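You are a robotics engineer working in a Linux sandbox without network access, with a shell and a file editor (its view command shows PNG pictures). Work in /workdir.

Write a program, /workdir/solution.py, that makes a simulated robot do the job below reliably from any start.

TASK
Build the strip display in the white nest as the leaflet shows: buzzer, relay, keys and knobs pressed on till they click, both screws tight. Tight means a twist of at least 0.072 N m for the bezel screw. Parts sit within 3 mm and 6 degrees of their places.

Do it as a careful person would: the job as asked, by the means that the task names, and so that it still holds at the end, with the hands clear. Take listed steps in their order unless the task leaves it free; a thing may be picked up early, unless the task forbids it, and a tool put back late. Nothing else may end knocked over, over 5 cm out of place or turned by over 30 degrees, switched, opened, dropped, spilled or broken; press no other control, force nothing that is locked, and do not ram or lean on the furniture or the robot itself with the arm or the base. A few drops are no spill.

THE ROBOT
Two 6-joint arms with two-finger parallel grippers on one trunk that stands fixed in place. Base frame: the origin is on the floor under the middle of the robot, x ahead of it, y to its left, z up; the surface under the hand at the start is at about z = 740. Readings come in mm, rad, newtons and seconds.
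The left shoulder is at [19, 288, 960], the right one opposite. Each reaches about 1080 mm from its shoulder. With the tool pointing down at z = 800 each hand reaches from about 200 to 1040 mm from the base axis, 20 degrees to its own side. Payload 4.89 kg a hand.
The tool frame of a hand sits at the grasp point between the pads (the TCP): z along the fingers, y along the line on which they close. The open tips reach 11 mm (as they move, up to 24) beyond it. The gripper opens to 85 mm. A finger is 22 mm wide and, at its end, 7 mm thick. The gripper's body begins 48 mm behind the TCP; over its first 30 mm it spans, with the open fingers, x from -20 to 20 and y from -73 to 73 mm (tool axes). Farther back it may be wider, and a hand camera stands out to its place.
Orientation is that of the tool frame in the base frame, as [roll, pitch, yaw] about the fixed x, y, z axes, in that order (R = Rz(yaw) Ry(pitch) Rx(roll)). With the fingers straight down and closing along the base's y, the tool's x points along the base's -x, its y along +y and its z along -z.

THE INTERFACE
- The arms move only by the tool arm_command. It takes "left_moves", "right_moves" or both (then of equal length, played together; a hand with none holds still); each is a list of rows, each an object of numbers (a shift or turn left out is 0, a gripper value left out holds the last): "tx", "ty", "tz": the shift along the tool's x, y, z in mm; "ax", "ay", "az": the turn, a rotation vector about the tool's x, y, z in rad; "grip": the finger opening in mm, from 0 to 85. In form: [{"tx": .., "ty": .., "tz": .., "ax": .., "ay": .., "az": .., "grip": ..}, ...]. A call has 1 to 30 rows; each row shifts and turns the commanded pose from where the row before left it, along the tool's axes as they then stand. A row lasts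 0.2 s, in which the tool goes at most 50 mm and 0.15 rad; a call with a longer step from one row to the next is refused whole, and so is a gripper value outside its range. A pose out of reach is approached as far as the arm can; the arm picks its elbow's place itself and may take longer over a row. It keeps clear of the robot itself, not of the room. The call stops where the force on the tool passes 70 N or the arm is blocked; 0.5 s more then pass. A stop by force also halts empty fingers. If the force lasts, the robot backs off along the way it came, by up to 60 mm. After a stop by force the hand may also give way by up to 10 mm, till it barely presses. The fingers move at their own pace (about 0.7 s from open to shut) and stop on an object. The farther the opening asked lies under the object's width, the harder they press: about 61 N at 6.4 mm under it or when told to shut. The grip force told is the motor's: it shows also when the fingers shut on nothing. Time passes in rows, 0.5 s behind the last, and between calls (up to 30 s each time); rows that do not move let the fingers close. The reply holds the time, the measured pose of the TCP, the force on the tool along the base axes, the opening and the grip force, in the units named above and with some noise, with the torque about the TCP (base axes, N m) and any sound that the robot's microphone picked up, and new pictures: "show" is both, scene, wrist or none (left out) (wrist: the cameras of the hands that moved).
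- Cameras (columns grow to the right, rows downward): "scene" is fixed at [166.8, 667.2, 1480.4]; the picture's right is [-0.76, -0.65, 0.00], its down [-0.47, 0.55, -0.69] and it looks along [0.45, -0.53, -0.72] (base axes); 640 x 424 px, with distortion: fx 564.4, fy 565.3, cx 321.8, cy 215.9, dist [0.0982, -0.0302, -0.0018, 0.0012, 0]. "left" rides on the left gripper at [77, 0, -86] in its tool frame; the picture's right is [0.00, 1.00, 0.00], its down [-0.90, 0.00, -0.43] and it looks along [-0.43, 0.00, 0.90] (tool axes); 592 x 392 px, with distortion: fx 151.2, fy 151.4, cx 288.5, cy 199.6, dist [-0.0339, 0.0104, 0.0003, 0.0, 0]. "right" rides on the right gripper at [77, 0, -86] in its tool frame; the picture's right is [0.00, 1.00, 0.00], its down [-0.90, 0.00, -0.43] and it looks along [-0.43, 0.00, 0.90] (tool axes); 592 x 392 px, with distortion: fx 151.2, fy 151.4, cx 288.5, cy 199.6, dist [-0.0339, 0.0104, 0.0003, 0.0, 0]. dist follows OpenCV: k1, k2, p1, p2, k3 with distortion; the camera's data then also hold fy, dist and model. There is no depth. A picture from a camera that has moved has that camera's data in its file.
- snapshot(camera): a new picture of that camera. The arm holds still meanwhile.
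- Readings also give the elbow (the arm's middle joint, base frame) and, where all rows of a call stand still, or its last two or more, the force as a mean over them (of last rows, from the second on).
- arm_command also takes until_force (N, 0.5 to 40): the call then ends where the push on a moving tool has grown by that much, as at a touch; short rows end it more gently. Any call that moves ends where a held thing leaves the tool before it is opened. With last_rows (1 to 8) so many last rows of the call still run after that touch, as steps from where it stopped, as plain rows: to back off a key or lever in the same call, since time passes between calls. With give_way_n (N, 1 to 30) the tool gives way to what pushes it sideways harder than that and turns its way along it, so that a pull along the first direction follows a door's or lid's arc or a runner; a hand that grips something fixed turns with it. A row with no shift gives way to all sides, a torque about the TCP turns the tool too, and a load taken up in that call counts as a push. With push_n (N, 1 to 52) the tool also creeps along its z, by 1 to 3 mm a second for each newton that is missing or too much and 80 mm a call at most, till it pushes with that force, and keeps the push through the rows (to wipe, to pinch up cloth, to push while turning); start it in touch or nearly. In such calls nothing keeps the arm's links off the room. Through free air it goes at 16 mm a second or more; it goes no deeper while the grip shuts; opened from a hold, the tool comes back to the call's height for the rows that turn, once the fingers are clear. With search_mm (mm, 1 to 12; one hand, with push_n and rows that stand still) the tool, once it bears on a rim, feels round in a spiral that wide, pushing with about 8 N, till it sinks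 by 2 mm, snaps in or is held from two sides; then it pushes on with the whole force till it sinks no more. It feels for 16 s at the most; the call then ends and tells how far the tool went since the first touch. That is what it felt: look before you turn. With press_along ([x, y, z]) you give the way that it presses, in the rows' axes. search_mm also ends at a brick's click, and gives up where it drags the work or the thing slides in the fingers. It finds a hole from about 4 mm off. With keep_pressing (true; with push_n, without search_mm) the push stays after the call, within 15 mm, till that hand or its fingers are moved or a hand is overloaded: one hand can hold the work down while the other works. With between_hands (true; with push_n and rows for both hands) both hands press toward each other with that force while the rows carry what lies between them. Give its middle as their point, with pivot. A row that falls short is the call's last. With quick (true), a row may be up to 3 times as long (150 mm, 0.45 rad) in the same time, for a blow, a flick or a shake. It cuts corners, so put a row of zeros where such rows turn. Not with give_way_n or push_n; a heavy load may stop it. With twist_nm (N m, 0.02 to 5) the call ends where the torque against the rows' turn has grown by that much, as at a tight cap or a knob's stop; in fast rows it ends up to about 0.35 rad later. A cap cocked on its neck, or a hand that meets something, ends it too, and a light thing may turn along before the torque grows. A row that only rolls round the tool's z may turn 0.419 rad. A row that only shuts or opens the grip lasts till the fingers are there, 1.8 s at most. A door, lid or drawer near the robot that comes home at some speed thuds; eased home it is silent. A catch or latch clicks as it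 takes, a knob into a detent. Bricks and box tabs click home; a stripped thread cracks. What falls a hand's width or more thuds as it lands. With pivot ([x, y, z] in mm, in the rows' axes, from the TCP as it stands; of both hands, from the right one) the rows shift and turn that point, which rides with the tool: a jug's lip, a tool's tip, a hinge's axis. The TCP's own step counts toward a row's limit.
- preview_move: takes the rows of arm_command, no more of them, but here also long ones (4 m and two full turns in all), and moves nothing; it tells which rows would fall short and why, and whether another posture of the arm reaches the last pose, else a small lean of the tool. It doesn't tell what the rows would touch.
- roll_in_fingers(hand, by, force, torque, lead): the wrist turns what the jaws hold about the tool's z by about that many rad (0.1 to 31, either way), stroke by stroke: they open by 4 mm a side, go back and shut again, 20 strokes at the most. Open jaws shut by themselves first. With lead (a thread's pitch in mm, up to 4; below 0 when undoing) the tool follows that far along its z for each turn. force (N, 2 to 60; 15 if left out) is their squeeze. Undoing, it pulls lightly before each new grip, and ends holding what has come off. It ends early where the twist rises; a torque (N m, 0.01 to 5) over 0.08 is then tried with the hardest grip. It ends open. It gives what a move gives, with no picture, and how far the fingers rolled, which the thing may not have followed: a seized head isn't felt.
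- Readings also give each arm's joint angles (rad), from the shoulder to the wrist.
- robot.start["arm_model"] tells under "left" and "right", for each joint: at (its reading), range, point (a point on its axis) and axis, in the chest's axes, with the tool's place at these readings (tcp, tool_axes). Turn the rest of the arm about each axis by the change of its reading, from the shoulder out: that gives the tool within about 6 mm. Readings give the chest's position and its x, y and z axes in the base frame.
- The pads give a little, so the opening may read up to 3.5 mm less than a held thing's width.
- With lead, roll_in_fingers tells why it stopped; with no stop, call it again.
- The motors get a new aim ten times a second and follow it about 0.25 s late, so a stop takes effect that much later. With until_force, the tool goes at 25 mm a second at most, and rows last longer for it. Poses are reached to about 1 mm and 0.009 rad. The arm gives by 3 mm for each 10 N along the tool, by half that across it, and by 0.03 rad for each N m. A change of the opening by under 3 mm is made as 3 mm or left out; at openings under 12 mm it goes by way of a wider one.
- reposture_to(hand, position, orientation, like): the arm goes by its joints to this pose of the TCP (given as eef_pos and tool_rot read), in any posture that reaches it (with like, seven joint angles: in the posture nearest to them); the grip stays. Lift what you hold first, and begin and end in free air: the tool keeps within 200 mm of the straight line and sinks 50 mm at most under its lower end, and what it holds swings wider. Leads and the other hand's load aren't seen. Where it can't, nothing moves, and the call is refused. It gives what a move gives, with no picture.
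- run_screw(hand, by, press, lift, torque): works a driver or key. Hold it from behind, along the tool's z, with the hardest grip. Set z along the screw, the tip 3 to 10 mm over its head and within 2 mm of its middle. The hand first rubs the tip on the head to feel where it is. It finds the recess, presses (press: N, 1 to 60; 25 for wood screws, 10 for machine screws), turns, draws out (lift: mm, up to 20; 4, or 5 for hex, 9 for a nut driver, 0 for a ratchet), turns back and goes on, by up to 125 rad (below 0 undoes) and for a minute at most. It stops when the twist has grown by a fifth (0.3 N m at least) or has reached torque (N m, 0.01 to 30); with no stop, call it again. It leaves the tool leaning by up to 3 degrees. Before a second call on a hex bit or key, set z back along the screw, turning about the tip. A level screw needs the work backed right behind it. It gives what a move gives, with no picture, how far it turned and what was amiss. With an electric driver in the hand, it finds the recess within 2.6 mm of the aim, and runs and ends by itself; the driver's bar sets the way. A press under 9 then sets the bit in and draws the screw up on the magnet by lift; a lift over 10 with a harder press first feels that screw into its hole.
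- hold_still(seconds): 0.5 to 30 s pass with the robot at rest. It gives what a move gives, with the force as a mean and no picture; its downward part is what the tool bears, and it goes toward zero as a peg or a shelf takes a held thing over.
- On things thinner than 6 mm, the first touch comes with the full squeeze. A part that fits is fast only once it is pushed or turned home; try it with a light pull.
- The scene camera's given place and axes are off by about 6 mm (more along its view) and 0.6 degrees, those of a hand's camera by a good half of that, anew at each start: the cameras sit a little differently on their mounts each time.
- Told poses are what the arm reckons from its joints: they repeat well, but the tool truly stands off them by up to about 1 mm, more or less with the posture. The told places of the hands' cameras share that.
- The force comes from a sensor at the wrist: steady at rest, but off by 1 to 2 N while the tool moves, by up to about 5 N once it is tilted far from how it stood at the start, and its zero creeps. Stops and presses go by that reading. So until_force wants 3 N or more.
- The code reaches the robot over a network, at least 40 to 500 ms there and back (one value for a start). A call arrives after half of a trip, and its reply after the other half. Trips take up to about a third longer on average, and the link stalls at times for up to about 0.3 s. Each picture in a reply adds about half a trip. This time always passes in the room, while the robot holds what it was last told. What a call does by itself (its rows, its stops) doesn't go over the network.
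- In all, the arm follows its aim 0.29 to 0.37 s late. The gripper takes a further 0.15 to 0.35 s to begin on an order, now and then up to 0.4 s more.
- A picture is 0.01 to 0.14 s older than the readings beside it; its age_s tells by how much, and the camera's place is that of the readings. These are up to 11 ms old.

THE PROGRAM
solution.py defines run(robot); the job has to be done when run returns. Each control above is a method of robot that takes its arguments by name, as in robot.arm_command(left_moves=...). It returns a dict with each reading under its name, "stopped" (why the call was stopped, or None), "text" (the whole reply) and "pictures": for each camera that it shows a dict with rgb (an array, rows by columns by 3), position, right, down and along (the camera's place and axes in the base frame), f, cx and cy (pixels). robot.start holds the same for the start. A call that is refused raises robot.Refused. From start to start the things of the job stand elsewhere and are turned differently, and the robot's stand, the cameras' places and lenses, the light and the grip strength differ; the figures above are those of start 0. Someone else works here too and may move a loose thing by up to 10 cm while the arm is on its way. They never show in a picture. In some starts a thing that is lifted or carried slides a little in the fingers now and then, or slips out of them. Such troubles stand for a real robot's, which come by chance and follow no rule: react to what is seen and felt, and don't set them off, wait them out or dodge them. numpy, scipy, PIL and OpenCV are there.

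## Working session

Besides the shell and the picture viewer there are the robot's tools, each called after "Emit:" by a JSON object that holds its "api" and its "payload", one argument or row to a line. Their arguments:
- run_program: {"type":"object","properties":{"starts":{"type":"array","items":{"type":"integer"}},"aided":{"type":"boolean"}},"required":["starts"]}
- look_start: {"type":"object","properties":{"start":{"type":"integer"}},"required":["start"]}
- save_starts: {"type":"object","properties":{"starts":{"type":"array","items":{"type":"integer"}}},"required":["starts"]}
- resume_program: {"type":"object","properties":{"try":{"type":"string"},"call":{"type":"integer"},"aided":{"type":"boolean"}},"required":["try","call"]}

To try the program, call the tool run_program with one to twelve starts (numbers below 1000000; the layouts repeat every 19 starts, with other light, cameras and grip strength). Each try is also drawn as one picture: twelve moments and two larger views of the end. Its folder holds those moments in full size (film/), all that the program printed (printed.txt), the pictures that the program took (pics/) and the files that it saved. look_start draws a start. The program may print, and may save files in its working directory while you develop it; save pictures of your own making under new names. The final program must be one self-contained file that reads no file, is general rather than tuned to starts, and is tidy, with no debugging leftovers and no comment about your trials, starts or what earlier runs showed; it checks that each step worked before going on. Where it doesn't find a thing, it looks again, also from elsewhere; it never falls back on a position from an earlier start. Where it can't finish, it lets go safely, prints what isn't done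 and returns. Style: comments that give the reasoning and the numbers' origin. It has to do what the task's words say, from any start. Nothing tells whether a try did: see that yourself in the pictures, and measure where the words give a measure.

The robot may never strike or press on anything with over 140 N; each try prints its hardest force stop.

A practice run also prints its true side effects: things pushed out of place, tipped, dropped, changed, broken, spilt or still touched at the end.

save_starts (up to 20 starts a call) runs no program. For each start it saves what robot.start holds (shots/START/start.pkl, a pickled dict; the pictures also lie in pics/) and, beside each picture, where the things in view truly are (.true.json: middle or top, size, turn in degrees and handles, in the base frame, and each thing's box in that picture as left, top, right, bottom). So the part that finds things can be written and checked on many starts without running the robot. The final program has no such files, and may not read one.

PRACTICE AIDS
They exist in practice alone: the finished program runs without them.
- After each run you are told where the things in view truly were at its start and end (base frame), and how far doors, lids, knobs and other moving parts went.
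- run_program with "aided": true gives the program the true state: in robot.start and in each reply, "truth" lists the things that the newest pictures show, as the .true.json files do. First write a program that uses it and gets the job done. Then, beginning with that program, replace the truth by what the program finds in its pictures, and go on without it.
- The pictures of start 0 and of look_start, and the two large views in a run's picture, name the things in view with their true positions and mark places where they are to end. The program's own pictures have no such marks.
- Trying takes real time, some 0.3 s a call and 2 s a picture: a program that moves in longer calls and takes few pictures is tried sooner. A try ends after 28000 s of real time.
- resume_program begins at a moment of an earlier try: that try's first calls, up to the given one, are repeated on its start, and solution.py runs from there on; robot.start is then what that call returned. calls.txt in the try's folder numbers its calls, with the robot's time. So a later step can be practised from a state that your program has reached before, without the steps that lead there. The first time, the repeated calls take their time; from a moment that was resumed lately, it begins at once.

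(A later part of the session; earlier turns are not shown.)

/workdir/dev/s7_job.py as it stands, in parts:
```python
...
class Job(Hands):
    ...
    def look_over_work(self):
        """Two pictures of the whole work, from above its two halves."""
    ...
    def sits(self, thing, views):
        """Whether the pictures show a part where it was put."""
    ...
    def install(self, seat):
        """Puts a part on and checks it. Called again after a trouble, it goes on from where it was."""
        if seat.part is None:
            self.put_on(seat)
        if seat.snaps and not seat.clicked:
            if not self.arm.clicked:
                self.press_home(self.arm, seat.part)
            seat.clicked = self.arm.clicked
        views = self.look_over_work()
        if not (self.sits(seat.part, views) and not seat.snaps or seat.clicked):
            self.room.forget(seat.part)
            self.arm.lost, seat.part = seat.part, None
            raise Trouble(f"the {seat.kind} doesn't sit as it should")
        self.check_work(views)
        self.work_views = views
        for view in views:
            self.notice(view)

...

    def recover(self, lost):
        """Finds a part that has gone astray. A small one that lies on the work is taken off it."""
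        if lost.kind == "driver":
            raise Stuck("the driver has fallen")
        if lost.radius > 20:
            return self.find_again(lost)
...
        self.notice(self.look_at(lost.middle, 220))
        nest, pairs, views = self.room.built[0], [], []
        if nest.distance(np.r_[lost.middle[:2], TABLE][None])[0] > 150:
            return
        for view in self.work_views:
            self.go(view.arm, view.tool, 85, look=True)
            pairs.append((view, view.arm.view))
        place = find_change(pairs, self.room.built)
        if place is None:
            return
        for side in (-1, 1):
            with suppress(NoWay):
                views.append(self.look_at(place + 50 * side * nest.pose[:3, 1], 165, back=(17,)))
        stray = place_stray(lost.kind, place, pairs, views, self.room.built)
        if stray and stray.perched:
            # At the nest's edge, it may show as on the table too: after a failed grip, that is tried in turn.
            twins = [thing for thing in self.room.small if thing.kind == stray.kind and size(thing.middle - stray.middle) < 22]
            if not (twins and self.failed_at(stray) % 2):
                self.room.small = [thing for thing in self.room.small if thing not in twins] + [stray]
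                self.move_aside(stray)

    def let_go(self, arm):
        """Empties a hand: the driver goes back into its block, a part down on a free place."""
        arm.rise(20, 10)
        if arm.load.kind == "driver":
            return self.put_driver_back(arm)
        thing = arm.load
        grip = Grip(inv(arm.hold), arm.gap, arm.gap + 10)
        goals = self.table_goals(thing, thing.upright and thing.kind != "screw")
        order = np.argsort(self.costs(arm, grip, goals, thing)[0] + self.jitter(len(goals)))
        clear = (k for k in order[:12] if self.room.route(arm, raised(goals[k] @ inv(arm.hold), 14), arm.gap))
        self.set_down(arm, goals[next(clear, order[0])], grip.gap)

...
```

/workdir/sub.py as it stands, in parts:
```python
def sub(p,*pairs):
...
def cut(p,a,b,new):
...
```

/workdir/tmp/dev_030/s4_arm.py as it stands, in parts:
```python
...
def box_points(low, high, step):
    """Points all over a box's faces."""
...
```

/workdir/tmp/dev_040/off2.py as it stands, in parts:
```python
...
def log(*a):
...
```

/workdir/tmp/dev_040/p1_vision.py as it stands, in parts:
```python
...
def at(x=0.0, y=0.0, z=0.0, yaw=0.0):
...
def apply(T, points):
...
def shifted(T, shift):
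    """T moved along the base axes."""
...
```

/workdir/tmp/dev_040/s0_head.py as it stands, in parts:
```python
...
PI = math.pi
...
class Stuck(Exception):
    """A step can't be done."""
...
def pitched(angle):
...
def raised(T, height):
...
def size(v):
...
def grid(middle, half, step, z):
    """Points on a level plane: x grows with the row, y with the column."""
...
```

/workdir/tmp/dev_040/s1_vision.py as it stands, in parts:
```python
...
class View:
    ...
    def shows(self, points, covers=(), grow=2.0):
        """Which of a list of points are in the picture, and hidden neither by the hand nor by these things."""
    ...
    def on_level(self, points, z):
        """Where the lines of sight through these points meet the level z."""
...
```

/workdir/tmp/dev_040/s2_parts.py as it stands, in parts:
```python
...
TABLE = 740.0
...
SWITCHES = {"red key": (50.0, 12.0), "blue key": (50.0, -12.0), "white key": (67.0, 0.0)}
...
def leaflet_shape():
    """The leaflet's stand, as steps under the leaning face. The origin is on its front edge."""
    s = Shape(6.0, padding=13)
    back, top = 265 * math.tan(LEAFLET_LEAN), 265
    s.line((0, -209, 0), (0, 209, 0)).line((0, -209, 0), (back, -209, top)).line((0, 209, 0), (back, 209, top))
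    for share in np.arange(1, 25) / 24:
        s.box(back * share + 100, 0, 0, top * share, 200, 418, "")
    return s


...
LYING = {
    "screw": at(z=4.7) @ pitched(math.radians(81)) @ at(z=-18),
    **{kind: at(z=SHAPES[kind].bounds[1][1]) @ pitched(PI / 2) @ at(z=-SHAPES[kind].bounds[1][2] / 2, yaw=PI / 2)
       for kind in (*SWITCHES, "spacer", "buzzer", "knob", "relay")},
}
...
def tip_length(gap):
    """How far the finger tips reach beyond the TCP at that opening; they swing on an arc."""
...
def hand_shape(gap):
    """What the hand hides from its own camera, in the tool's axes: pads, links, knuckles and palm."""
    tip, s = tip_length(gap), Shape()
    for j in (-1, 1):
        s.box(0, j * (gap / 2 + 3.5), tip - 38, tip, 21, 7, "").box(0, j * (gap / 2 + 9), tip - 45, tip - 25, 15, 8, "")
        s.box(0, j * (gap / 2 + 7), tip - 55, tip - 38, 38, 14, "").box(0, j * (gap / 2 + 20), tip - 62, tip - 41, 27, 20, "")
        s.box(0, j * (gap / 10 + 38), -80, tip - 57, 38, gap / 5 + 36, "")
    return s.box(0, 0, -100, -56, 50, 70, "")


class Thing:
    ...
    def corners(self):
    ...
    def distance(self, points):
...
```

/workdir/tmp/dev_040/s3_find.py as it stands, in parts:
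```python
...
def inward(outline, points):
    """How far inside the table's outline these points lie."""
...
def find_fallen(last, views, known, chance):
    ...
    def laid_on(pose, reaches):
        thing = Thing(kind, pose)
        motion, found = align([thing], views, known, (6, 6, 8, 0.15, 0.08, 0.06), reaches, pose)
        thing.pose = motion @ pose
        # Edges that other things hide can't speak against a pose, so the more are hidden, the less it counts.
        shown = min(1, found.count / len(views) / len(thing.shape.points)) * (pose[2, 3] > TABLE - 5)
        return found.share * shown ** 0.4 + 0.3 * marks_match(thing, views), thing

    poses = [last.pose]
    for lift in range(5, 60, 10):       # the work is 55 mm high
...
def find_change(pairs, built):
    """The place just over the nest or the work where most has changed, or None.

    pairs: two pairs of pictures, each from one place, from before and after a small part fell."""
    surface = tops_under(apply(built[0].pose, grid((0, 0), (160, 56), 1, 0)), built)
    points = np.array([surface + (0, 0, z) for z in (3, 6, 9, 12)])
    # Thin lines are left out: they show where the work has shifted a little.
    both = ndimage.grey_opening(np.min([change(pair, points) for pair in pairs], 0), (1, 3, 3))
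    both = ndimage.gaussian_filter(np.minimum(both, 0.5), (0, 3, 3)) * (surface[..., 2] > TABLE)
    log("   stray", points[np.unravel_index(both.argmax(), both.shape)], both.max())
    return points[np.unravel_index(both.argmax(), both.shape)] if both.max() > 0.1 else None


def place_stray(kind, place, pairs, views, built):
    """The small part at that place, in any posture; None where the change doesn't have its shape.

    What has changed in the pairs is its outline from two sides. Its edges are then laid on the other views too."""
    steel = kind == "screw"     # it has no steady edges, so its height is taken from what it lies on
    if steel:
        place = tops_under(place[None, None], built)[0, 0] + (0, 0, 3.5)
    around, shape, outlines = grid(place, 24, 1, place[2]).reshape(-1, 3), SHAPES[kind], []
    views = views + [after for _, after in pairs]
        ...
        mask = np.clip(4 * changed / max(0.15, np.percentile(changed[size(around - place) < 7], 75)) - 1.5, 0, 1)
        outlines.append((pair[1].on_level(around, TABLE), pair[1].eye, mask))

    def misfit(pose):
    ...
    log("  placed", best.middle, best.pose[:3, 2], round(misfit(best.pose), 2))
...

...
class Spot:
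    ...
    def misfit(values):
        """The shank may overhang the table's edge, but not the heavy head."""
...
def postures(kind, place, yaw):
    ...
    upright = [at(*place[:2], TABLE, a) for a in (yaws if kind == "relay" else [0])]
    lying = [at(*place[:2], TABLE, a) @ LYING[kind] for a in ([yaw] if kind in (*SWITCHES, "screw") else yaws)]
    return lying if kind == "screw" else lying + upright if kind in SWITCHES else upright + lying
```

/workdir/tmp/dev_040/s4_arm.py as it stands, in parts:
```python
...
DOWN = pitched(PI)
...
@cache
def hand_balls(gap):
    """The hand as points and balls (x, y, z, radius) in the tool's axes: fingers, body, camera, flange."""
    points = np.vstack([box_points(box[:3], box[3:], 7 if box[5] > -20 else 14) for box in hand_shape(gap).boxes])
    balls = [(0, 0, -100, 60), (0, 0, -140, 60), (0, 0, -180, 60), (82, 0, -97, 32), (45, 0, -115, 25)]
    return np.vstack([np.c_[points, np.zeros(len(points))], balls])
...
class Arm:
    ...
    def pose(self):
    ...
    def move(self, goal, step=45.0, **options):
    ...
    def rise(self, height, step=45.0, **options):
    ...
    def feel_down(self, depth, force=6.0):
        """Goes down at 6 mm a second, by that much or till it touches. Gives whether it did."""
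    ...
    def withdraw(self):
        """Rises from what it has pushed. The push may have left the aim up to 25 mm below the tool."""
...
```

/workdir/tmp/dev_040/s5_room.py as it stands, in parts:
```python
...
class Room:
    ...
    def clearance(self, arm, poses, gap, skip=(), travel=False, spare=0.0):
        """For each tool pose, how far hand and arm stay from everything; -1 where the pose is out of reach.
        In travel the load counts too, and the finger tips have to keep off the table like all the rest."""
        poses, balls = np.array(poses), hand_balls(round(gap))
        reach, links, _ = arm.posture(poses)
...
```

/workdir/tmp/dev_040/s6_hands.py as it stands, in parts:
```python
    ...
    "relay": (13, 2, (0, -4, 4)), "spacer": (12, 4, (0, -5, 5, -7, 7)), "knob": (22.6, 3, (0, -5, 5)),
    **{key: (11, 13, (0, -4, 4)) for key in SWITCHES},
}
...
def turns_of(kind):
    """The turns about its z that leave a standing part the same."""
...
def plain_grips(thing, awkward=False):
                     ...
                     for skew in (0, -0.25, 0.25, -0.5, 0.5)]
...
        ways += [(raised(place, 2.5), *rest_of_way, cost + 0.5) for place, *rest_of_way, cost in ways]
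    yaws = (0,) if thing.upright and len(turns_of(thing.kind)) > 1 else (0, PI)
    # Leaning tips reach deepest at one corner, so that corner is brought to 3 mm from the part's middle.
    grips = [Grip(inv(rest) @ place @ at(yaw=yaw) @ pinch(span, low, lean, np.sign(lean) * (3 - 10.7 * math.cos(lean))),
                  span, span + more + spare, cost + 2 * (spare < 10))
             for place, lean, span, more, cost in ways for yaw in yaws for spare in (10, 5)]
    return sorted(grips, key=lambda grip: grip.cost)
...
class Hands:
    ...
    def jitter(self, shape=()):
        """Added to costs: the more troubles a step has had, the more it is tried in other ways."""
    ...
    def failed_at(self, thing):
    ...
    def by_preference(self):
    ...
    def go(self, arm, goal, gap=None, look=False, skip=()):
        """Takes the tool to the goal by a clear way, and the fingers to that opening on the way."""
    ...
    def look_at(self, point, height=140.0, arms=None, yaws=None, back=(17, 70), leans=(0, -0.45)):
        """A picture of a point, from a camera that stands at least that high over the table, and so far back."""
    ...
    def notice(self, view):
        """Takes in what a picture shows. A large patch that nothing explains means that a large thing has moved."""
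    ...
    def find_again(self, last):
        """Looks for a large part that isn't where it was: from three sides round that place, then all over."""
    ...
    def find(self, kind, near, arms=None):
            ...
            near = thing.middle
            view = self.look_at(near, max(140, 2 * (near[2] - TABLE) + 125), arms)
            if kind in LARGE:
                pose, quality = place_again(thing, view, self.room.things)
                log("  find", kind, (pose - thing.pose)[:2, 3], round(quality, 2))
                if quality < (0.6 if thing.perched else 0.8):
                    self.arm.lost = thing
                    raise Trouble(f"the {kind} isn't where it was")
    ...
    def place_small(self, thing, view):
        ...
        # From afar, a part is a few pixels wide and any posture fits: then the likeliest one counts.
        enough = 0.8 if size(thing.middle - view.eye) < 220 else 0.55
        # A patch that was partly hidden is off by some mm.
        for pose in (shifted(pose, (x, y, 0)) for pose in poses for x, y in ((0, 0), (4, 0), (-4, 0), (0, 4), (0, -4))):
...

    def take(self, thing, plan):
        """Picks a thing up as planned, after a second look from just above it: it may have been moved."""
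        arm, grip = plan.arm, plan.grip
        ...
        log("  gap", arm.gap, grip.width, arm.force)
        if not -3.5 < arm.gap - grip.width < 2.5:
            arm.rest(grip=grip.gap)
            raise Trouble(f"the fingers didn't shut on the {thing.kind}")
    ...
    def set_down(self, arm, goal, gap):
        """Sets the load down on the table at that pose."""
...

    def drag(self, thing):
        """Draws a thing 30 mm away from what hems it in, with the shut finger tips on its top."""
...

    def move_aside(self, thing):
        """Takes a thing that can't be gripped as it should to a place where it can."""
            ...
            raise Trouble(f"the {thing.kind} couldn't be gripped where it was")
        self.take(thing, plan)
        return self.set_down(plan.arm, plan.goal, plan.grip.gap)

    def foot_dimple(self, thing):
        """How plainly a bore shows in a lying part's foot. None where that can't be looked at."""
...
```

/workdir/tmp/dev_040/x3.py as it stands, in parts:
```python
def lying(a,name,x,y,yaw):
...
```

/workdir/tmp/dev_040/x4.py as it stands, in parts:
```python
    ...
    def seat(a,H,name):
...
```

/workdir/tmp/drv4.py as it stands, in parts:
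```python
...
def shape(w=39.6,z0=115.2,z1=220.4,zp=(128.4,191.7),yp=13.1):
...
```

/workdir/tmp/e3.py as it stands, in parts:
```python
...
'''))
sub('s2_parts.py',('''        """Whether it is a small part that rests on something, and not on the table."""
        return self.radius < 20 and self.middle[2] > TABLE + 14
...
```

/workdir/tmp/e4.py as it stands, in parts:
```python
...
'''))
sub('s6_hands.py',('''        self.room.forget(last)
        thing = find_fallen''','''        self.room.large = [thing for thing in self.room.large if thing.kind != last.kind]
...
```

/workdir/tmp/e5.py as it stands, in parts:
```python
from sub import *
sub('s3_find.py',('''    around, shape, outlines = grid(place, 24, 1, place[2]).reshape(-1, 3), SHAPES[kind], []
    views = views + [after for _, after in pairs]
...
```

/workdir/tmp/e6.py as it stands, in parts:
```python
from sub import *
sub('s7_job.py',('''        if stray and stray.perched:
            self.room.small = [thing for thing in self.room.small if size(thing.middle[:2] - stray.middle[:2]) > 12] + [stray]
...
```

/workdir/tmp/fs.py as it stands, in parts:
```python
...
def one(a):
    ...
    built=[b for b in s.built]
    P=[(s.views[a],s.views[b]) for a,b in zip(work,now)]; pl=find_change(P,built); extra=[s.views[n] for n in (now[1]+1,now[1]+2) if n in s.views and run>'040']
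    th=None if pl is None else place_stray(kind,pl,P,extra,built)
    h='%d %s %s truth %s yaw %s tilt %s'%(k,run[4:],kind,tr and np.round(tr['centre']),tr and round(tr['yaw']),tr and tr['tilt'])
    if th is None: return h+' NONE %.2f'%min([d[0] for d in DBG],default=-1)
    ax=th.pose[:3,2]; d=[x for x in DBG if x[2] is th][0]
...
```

View /workdir/tmp/o.png

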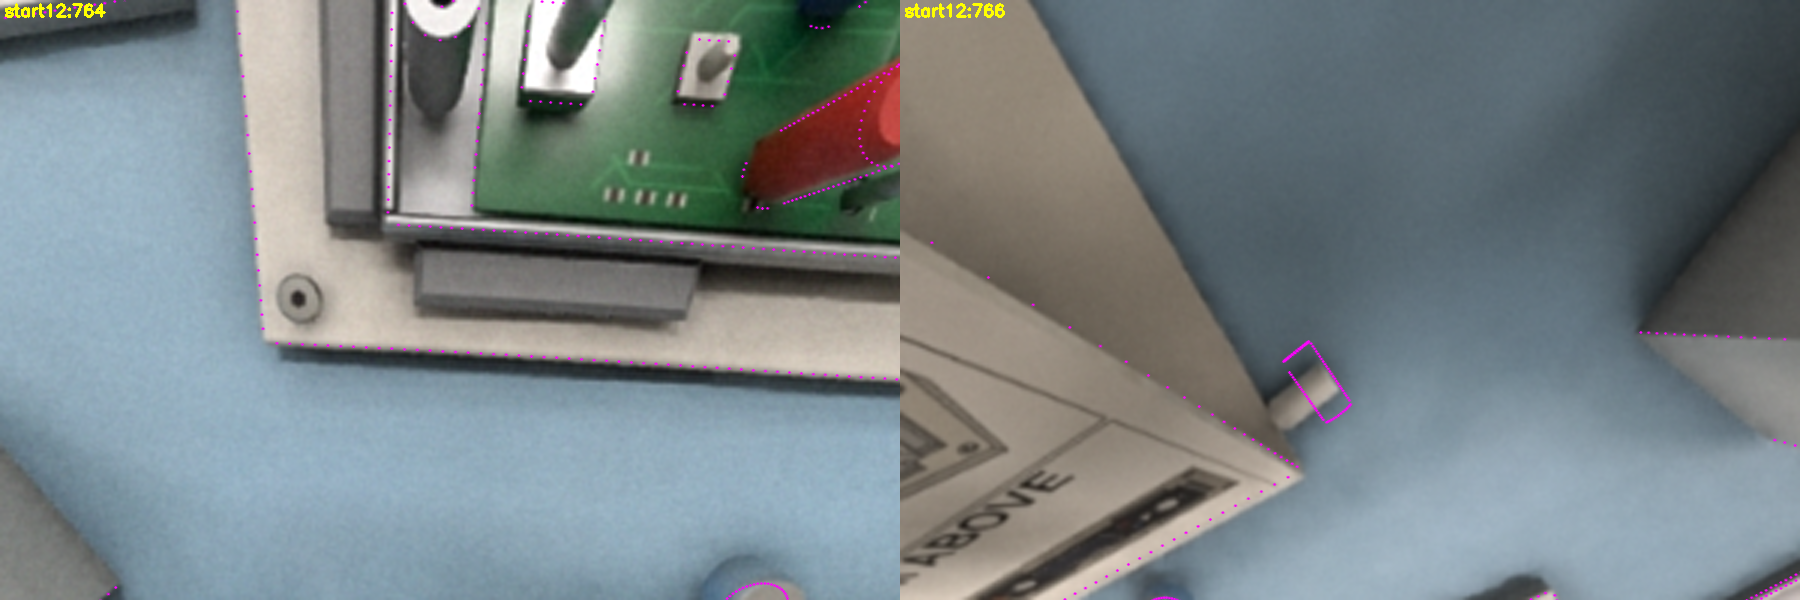

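```bash
cd /workdir && cat > tmp/e7.py <<'E'
from sub import *
sub('s2_parts.py',
('''        s.box(0, j * (gap / 2 + 3.5), tip - 38, tip, 21, 7, "").box(0, j * (gap / 2 + 9), tip - 45, tip - 25, 15, 8, "")
''','''        s.box(0, j * (gap / 2 + 3.5), tip - 38, tip, 21, 7, "").box(0, j * (gap / 2 + 10), tip - 45, tip - 6, 14, 6.6, "")
'''),
('''    """What the hand hides from its own camera, in the tool's axes: pads, links, knuckles and palm."""''',
 '''    """The hand in the tool's axes: pads, the ribs behind them, links, knuckles and palm."""'''),
('''    """The leaflet's stand, as steps under the leaning face. The origin is on its front edge."""''',
 '''    """The leaflet's stand, as steps under the leaning face, padded to 5 mm beyond it. The origin is on its front edge."""'''),
('top * share, 200, 418, "")','top * share, 200, 402, "")'))
sub('s4_arm.py',
('''def hand_balls(gap):
    """The hand as points and balls (x, y, z, radius) in the tool's axes: fingers, body, camera, flange."""
    points = np.vstack([box_points(box[:3], box[3:], 7 if box[5] > -20 else 14) for box in hand_shape(gap).boxes])
''','''def hand_balls(gap, fine):
    """The hand as points and balls (x, y, z, radius) in the tool's axes: fingers, body, camera, flange.

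    fine: the points on the fingers lie so close that no pin fits between them."""
    points = np.vstack([box_points(box[:3], box[3:], 3.6 if fine and box[5] > 0 else 7 if box[5] > -20 else 14)
                        for box in hand_shape(gap).boxes])
'''))
sub('s5_room.py',('hand_balls(round(gap))','hand_balls(round(gap), not travel)'))
sub('s3_find.py',
('''        shown = min(1, found.count / len(views) / len(thing.shape.points)) * (pose[2, 3] > TABLE - 5)
''','''        shown = min(1, found.count / len(views) / len(thing.shape.points))
        if not thing.upright or thing.corners[:, 2].min() < TABLE - 8:
            return 0, thing
'''),
('''    lying = [at(*place[:2], TABLE, a) @ LYING[kind] for a in ([yaw] if kind in (*SWITCHES, "screw") else yaws)]
    return lying if kind == "screw" else lying + upright if kind in SWITCHES else upright + lying
''','''    lying = [at(*place[:2], TABLE, a) @ LYING[kind] for a in yaws]
    return lying[:1] if kind == "screw" else lying + upright if kind in SWITCHES else upright + lying
'''),
('''    """The place just over the nest or the work where most has changed, or None.
''','''    """The place just over the nest or the work where most has changed, and by how much.
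'''),
('''    return points[np.unravel_index(both.argmax(), both.shape)] if both.max() > 0.1 else None
''','''    return points[np.unravel_index(both.argmax(), both.shape)], both.max()
'''),
('''    """The small part at that place, in any posture; None where the change doesn't have its shape.
''','''    """The small part at that place, in any posture, and whether the change plainly has its shape.
'''),
('''        outlines.append((pair[1].on_level(around, TABLE), pair[1].eye, mask))
''','''        seen = pair[1].shows(around + 0.03 * (pair[1].eye - around), built, 0.5)        # 4 mm up, just before the part
        outlines.append((pair[1].on_level(around[seen], TABLE), pair[1].eye, mask[seen]))
'''),
('''    return best if misfit(best.pose) < (0.85 if steel else 0.55) else None''',
 '''    return best, misfit(best.pose) < (0.8 if steel else 0.55)'''))
sub('s6_hands.py',
('''    **{key: (11, 13, (0, -4, 4)) for key in SWITCHES},''','''    "screw": (9, 14, (0, -5, 5)), **{key: (11, 13, (0, -4, 4)) for key in SWITCHES},'''),
('''    if thing.perched and thing.radius < 20:     # higher tips keep off what is round it
        ways += [(raised(place, 2.5), *rest_of_way, cost + 0.5) for place, *rest_of_way, cost in ways]
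''','''    cramped = thing.perched and thing.radius < 20
    if cramped:     # the pads' very edges, higher tips and a narrower opening keep off what is round it
        ways += [(at(side * (length / 2 + 2)), 0, width, 0, 3) for side in (-1, 1)]
        ways += [(raised(place, lift), *rest_of_way, cost + lift / 5) for place, *rest_of_way, cost in ways
                 for lift in ((3, 6) if thing.upright else (2.5,))]
'''),
('''                  span, span + more + spare, cost + 2 * (spare < 10))
             for place, lean, span, more, cost in ways for yaw in yaws for spare in (10, 5)]''',
'''                  span, span + more + spare, cost + 20 / spare - 2)
             for place, lean, span, more, cost in ways for yaw in yaws for spare in (10, 5, 3)[:2 + cramped]]'''),
('''            view = self.look_at(near, max(140, 2 * (near[2] - TABLE) + 125), arms)
''','''            try:
                view = self.look_at(near, max(140, 2 * (near[2] - TABLE) + 125), arms)
            except NoWay:
                self.room.doubts += [(kind, near)] * 2
                continue
'''),
('''        enough = 0.8 if size(thing.middle - view.eye) < 220 else 0.55
''','''        # From near, a lying relay or buzzer still fits a standing one fairly.
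        enough = 0.55 if size(thing.middle - view.eye) > 220 else 0.95 if thing.kind in ("relay", "buzzer") else 0.8
'''),
('''    def take(self, thing, plan):
        """Picks a thing up as planned, after a second look from just above it: it may have been moved."""''',
'''    def take(self, thing, plan, anyhow=False):
        """Picks a thing up as planned, after a second look from just above it: it may have been moved.

        anyhow: it will do if the fingers hold it in another way."""'''),
('''        if not -3.5 < arm.gap - grip.width < 2.5:
''','''        thinnest = 4 if thing.kind == "screw" else np.ptp(thing.shape.bounds, axis=0).min()
        if not (abs(arm.gap - grip.width) < (1.8 if thing.radius < 20 else 3.5)
                or anyhow and thing.radius < 20 and arm.squeeze > 15 and thinnest - 1.5 < arm.gap < grip.gap - 1):
'''),
('''        self.take(thing, plan)
        return self.set_down(plan.arm, plan.goal, plan.grip.gap)

    def foot_dimple''','''        self.take(thing, plan, anyhow=True)
        return self.set_down(plan.arm, plan.goal, plan.grip.gap)

    def foot_dimple'''))
cut('s6_hands.py','    def drag(','    def move_aside(','''    def touches(self, thing):
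        """Tool poses in which the shut finger tips bear on a thing's top: plumb ones first, then leaning ones."""
        middle = thing.middle + 36 * (thing.kind == "bezel") * thing.pose[:3, 0]       # beside the bezel's window
        points = np.vstack([grid(middle, 12, 2, middle[2] + z).reshape(-1, 3) for z in np.arange(-20, 20, 0.5)])
        points = points[thing.distance(points) < 0.3]
        tops = points[points[:, 2] > points[:, 2].max() - 0.7]
        face, tools = box_points((-9, -5, tip_length(0)), (9, 5, tip_length(0)), 4.5), []
        for k in range(240):
            way, roll = self.chance.uniform(0, 2 * PI, 2)
            tool = at(yaw=way) @ pitched(0.15 * (k // 48)) @ at(yaw=roll) @ DOWN
            lowest = min(apply(tool, face), key=lambda point: point[2] + self.chance.random() / 10)
            tools.append(shifted(tool, 0.75 * self.chance.choice(tops) + 0.25 * tops.mean(0) - lowest))
        return np.array(tools)

    def drag(self, thing):
        """Draws a thing away from what hems it in, with the shut finger tips on its top."""
        others = [other for other in self.room.things if other is not thing]
        rim, tools = apply(thing.pose, box_points(*thing.shape.bounds, 6)), self.touches(thing)

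        def freedom(shift):     # loose small parts give way, so they count less
            points = np.vstack([rim + share * shift for share in (0.3, 0.6, 1)])
            rooms = [other.distance(points) + 8 * (other in self.room.small) for other in others]
            return np.minimum(np.min(rooms + [inward(self.room.outline, points)], 0), 20).mean() + self.jitter() / 3

        shifts = [length * turn[:3, 0] for turn in turns_of("knob") for length in (30, 12)]
        for shift, arm in product(sorted(shifts, key=freedom, reverse=True)[:16], self.by_preference()):
            clear = tools
            for step in (0 * shift, (0, 0, 45), shift / 3, shift / 1.5, shift):
                clear = clear[self.room.clearance(arm, [shifted(tool, step) for tool in clear], 0, [thing]) > 1.5] if len(clear) else clear
            if len(clear):
                self.go(arm, raised(clear[0], 8), gap=0, skip=[thing])
                if arm.feel_down(13):
                    arm.rise(-2)        # the arm's give makes that a push of 4 N
                    arm.move(shifted(arm.aim, shift), 3, until_force=12)
                log("  drag", thing.kind, thing.middle, shift, arm.pose[:3, 3] - clear[0][:3, 3], clear[0][2, 2], arm.force)
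                arm.withdraw()
                arm.lost, thing.pose = thing, shifted(thing.pose, (arm.pose - clear[0])[:3, 3] * (1, 1, 0))
                return

''')
cut('s7_job.py','    def recover(','    def let_go(','''    def take_off_work(self, kind, on_table):
        """Looks for a small part on the nest and the work, and moves it to the table.

        on_table: it seems to have fallen there. If not, a faint sign of it on the work is worth three tries."""
        nest, pairs, views = self.room.built[0], [], []
        for view in self.work_views:
            self.go(view.arm, view.tool, 85, look=True)
            pairs.append((view, view.arm.view))
        place, strength = find_change(pairs, self.room.built)
        if strength < (0.1 if on_table else 0.04):
            return
        for side in (-1, 1):
            with suppress(NoWay):
                views.append(self.look_at(place + 50 * side * nest.pose[:3, 1], 165, back=(17,)))
        stray, plain = place_stray(kind, place, pairs, views, self.room.built)
        failures = self.failed_at(stray)
        if not stray.perched or any(thing.distance(stray.middle[None])[0] < 1 for thing in self.room.built):
            return
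        # At the nest's edge, it may show as on the table too: after a failed grip, that is tried in turn.
        twins = [thing for thing in self.room.small if thing.kind == kind and size(thing.middle - stray.middle) < 22]
        if (plain and strength > 0.1 or not on_table and failures < 3) and not (twins and failures % 2):
            self.room.small = [thing for thing in self.room.small if thing not in twins] + [stray]
            self.move_aside(stray)

    def recover(self, lost):
        """Finds a part that has gone astray."""
        def on_table():
            return sum(thing.kind == lost.kind and not thing.hemmed for thing in self.room.small)

        if lost.kind == "driver":
            raise Stuck("the driver has fallen")
        if lost.radius > 20:
            return self.find_again(lost)
        self.room.small = [thing for thing in self.room.small if not thing.perched and thing is not lost]
        before = on_table()
        self.notice(self.look_at(lost.middle, 220))
        if self.room.built[0].distance(np.r_[lost.middle[:2], TABLE][None])[0] < 150:
            self.take_off_work(lost.kind, on_table() > before)

''')
sub('s7_job.py',('''        views = self.look_over_work()
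        if not (self.sits(seat.part, views) and not seat.snaps or seat.clicked):
''','''        for _ in range(2):      # one poor picture shall not undo a good step
            views = self.look_over_work()
            if self.sits(seat.part, views) and not seat.snaps or seat.clicked:
                break
        else:
'''))
E
python3 tmp/e7.py; grep -n "standing = " -B2 -A3 dev/s5_room.py; python3 - <<'E'
s=open('/workdir/tmp/fs.py').read()
s=s.replace("pl=find_change(P,built);","pl,st=find_change(P,built);").replace("th=None if pl is None else place_stray(kind,pl,P,extra,built)","th,plain=(None,0) if st<.04 else place_stray(kind,pl,P,extra,built)")
s=s.replace("if th is None: return","if th and not(plain and st>.1): h+=' FAINT %.2f'%st\n    if th is None: return")
open('/workdir/tmp/fs.py','w').write(s)
E
OMP_NUM_THREADS=1 python3 tmp/fs.py 040 2 5 7 8 10 13 18 19 21 22 24 25 26 27 28 29 30 41 44 58 59 60 63 76 2>&1 | sed 's/truth //; s/  */ /g' | cut -c1-140
```

```text
69-                continue
70-            poses = postures(spot.kind, spot.place, spot.yaw)
71:            standing = spot.kind in SWITCHES and spot.length < 18
72-            fresh.append(Thing(spot.kind, poses[-1 if standing else 0], distance, spot.cut > 0.1))
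73-            self.small = [other for other in self.small if other not in old] + fresh[-1:]
74-        log("   see", [(s.kind, *s.place.round().tolist(), round(s.length), round(s.width)) for s in spots if s.kind or s.strange])
2 start10 buzzer None yaw None tilt None FAINT 0.17 -> err [601. -47. 764.] tilt 14 az 167 mis 0.79 sh 0.62 2s
5 start10 buzzer [620. 272. 747.] yaw 129 tilt 85 FAINT 0.41 -> err [ -19.5 -322.3 19.5] tilt 100 az 79 mis 0.76 sh 0.57 2s
7 start10 relay [695. 89. 746.] yaw 6 tilt 90 FAINT 0.10 -> err [ -94.6 -132.8 11.7] tilt 91 az 160 mis 0.83 sh 0.84 2s
8 start10 red key [651. -46. 746.] yaw -77 tilt 90 -> err [-1.5 -0. 1. ] tilt 79 az -167 mis 0.51 sh 0.74 2s
10 start10 blue key [472. -75. 746.] yaw 84 tilt 90 FAINT 0.14 -> err [123.6 104.2 8.9] tilt 75 az 0 mis 0.87 sh 1.00 2s
13 start10 white key [484. -66. 746.] yaw -163 tilt 90 FAINT 0.37 -> err [99.7 94.9 20.1] tilt 87 az 1 mis 0.77 sh 0.55 2s
18 start10 screw [ 547. -223. 743.] yaw 80 tilt 81 FAINT 0.05 -> err [ 44.8 172. 49.5] tilt 81 az 60 mis 1.08 sh 0.00 1s
19 start10 screw [585. 144. 762.] yaw -147 tilt 0 FAINT 0.08 -> err [ -1.8 -15.6 26.7] tilt 63 az -90 mis 1.03 sh 0.00 2s
21 start11 relay None yaw None tilt None FAINT 0.11 -> err [633. -37. 754.] tilt 62 az -90 mis 0.78 sh 1.00 2s
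22 start11 red key [498. -60. 745.] yaw -29 tilt 90 FAINT 0.07 -> err [122.5 56.3 6.1] tilt 89 az 152 mis 0.81 sh 1.00 2s
24 start11 red key [555. -1. 746.] yaw 126 tilt 90 FAINT 0.06 -> err [97.9 -2.4 9.3] tilt 39 az 143 mis 0.87 sh 0.84 2s
25 start11 white key [644. -11. 769.] yaw 44 tilt 96 -> err [-0.9 0.6 -0.8] tilt 87 az 134 mis 0.25 sh 0.78 2s
26 start11 spacer [696. 60. 745.] yaw -59 tilt 180 FAINT 0.50 -> err [-47.8 -72.6 24. ] tilt 94 az 76 mis 0.69 sh 0.59 2s
27 start11 spacer [537. -72. 745.] yaw -69 tilt 0 FAINT 0.50 -> err [102.8 65.5 25.4] tilt 92 az 138 mis 0.59 sh 0.76 1s
28 start11 spacer [542. 130. 746.] yaw -35 tilt 90 FAINT 0.50 -> err [ 101.7 -139.6 13.9] tilt 85 az 45 mis 0.63 sh 1.00 2s
29 start11 screw [ 476. -136. 743.] yaw 178 tilt 81 FAINT 0.14 -> err [164.3 129.2 45.7] tilt 81 az -105 mis 0.86 sh 0.00 1s
30 start11 screw [643. 164. 788.] yaw 108 tilt 85 -> err [-0.6 1.2 0.7] tilt 81 az -150 mis 0.29 sh 0.00 1s
41 start12 relay None yaw None tilt None FAINT 0.11 -> err [598. -99. 758.] tilt 90 az 158 mis 0.80 sh 0.73 2s
44 start12 blue key [ 573. -117. 772.] yaw -134 tilt 68 -> err [-1.1 -0.1 -2.3] tilt 82 az -5 mis 0.25 sh 0.82 2s
58 start12 screw [ 628. -314. 743.] yaw -16 tilt 81 FAINT 0.07 -> err [-39.6 136.4 17.5] tilt 81 az -105 mis 0.70 sh 0.00 0s
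59 start12 screw [481. -52. 743.] yaw 3 tilt 81 FAINT 0.08 -> err [103.9 -61.3 45.7] tilt 32 az 120 mis 0.98 sh 0.00 1s
60 start12 screw [ 585. -162. 784.] yaw -161 tilt 0 -> err [-1. -2.4 4.7] tilt 32 az 90 mis 0.60 sh 0.00 2s
63 start9 buzzer [717. -45. 745.] yaw -157 tilt 0 FAINT 0.17 -> err [-104.1 34.7 18. ] tilt 88 az 165 mis 0.91 sh 0.53 1s
76 start9 spacer [725. 11. 745.] yaw 118 tilt 0 FAINT 0.49 -> err [ -88.4 -134.5 23. ] tilt 84 az 101 mis 0.74 sh 0.63 2s
```

```bash
cd /workdir && wc -l dev/*.py && cat mk2.sh && ls
```

```text
    43 dev/base0.py
    61 dev/dbg.py
    26 dev/geo.py
    82 dev/off.py
    98 dev/off2.py
     9 dev/p0_head.py
   269 dev/p1_vision.py
    88 dev/p2_parts.py
   141 dev/p3_arm.py
   102 dev/s0_head.py
   349 dev/s1_vision.py
   203 dev/s2_parts.py
   376 dev/s3_find.py
   190 dev/s4_arm.py
   148 dev/s5_room.py
   515 dev/s6_hands.py
   465 dev/s7_job.py
    65 dev/x1.py
    75 dev/x2.py
    66 dev/x3.py
    68 dev/x4.py
    75 dev/x5.py
     1 dev/x50.py
    39 dev/x6.py
    53 dev/x7.py
    54 dev/x8.py
     1 dev/x85.py
     8 dev/x9.py
    39 dev/xa.py
    33 dev/xinj.py
    32 dev/xinj2.py
    61 dev/xlib.py
     2 dev/xnw.py
    23 dev/xres.py
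  3860 total
#!/bin/bash
# usage: ./mk2.sh [extra dev files]  -> solution.py with logging and tape;  FINAL=1 ./mk2.sh -> clean file
cd /workdir/dev
if [ -n "$FINAL" ]; then cat s[0-9]_*.py | grep -vE '^\s*log\(' > ../solution.py; exit; fi
cat s[0-9]_*.py > ../solution.py; printf '\n\n' >> ../solution.py; cat dbg.py "$@" >> ../solution.py
if [ -n "$R" ]; then A="'${R%:*}',${R#*:}"; else A="None"; fi
printf '\nlog=say\n_run=run\ndef run(robot): _run(Tape(robot,%s))\n' "$A" >> ../solution.py
dev
lg
mk.sh
mk2.sh
old
pics
runs
shots
solution.py
start0
sub.py
tc.py
tmp
tv.py
```

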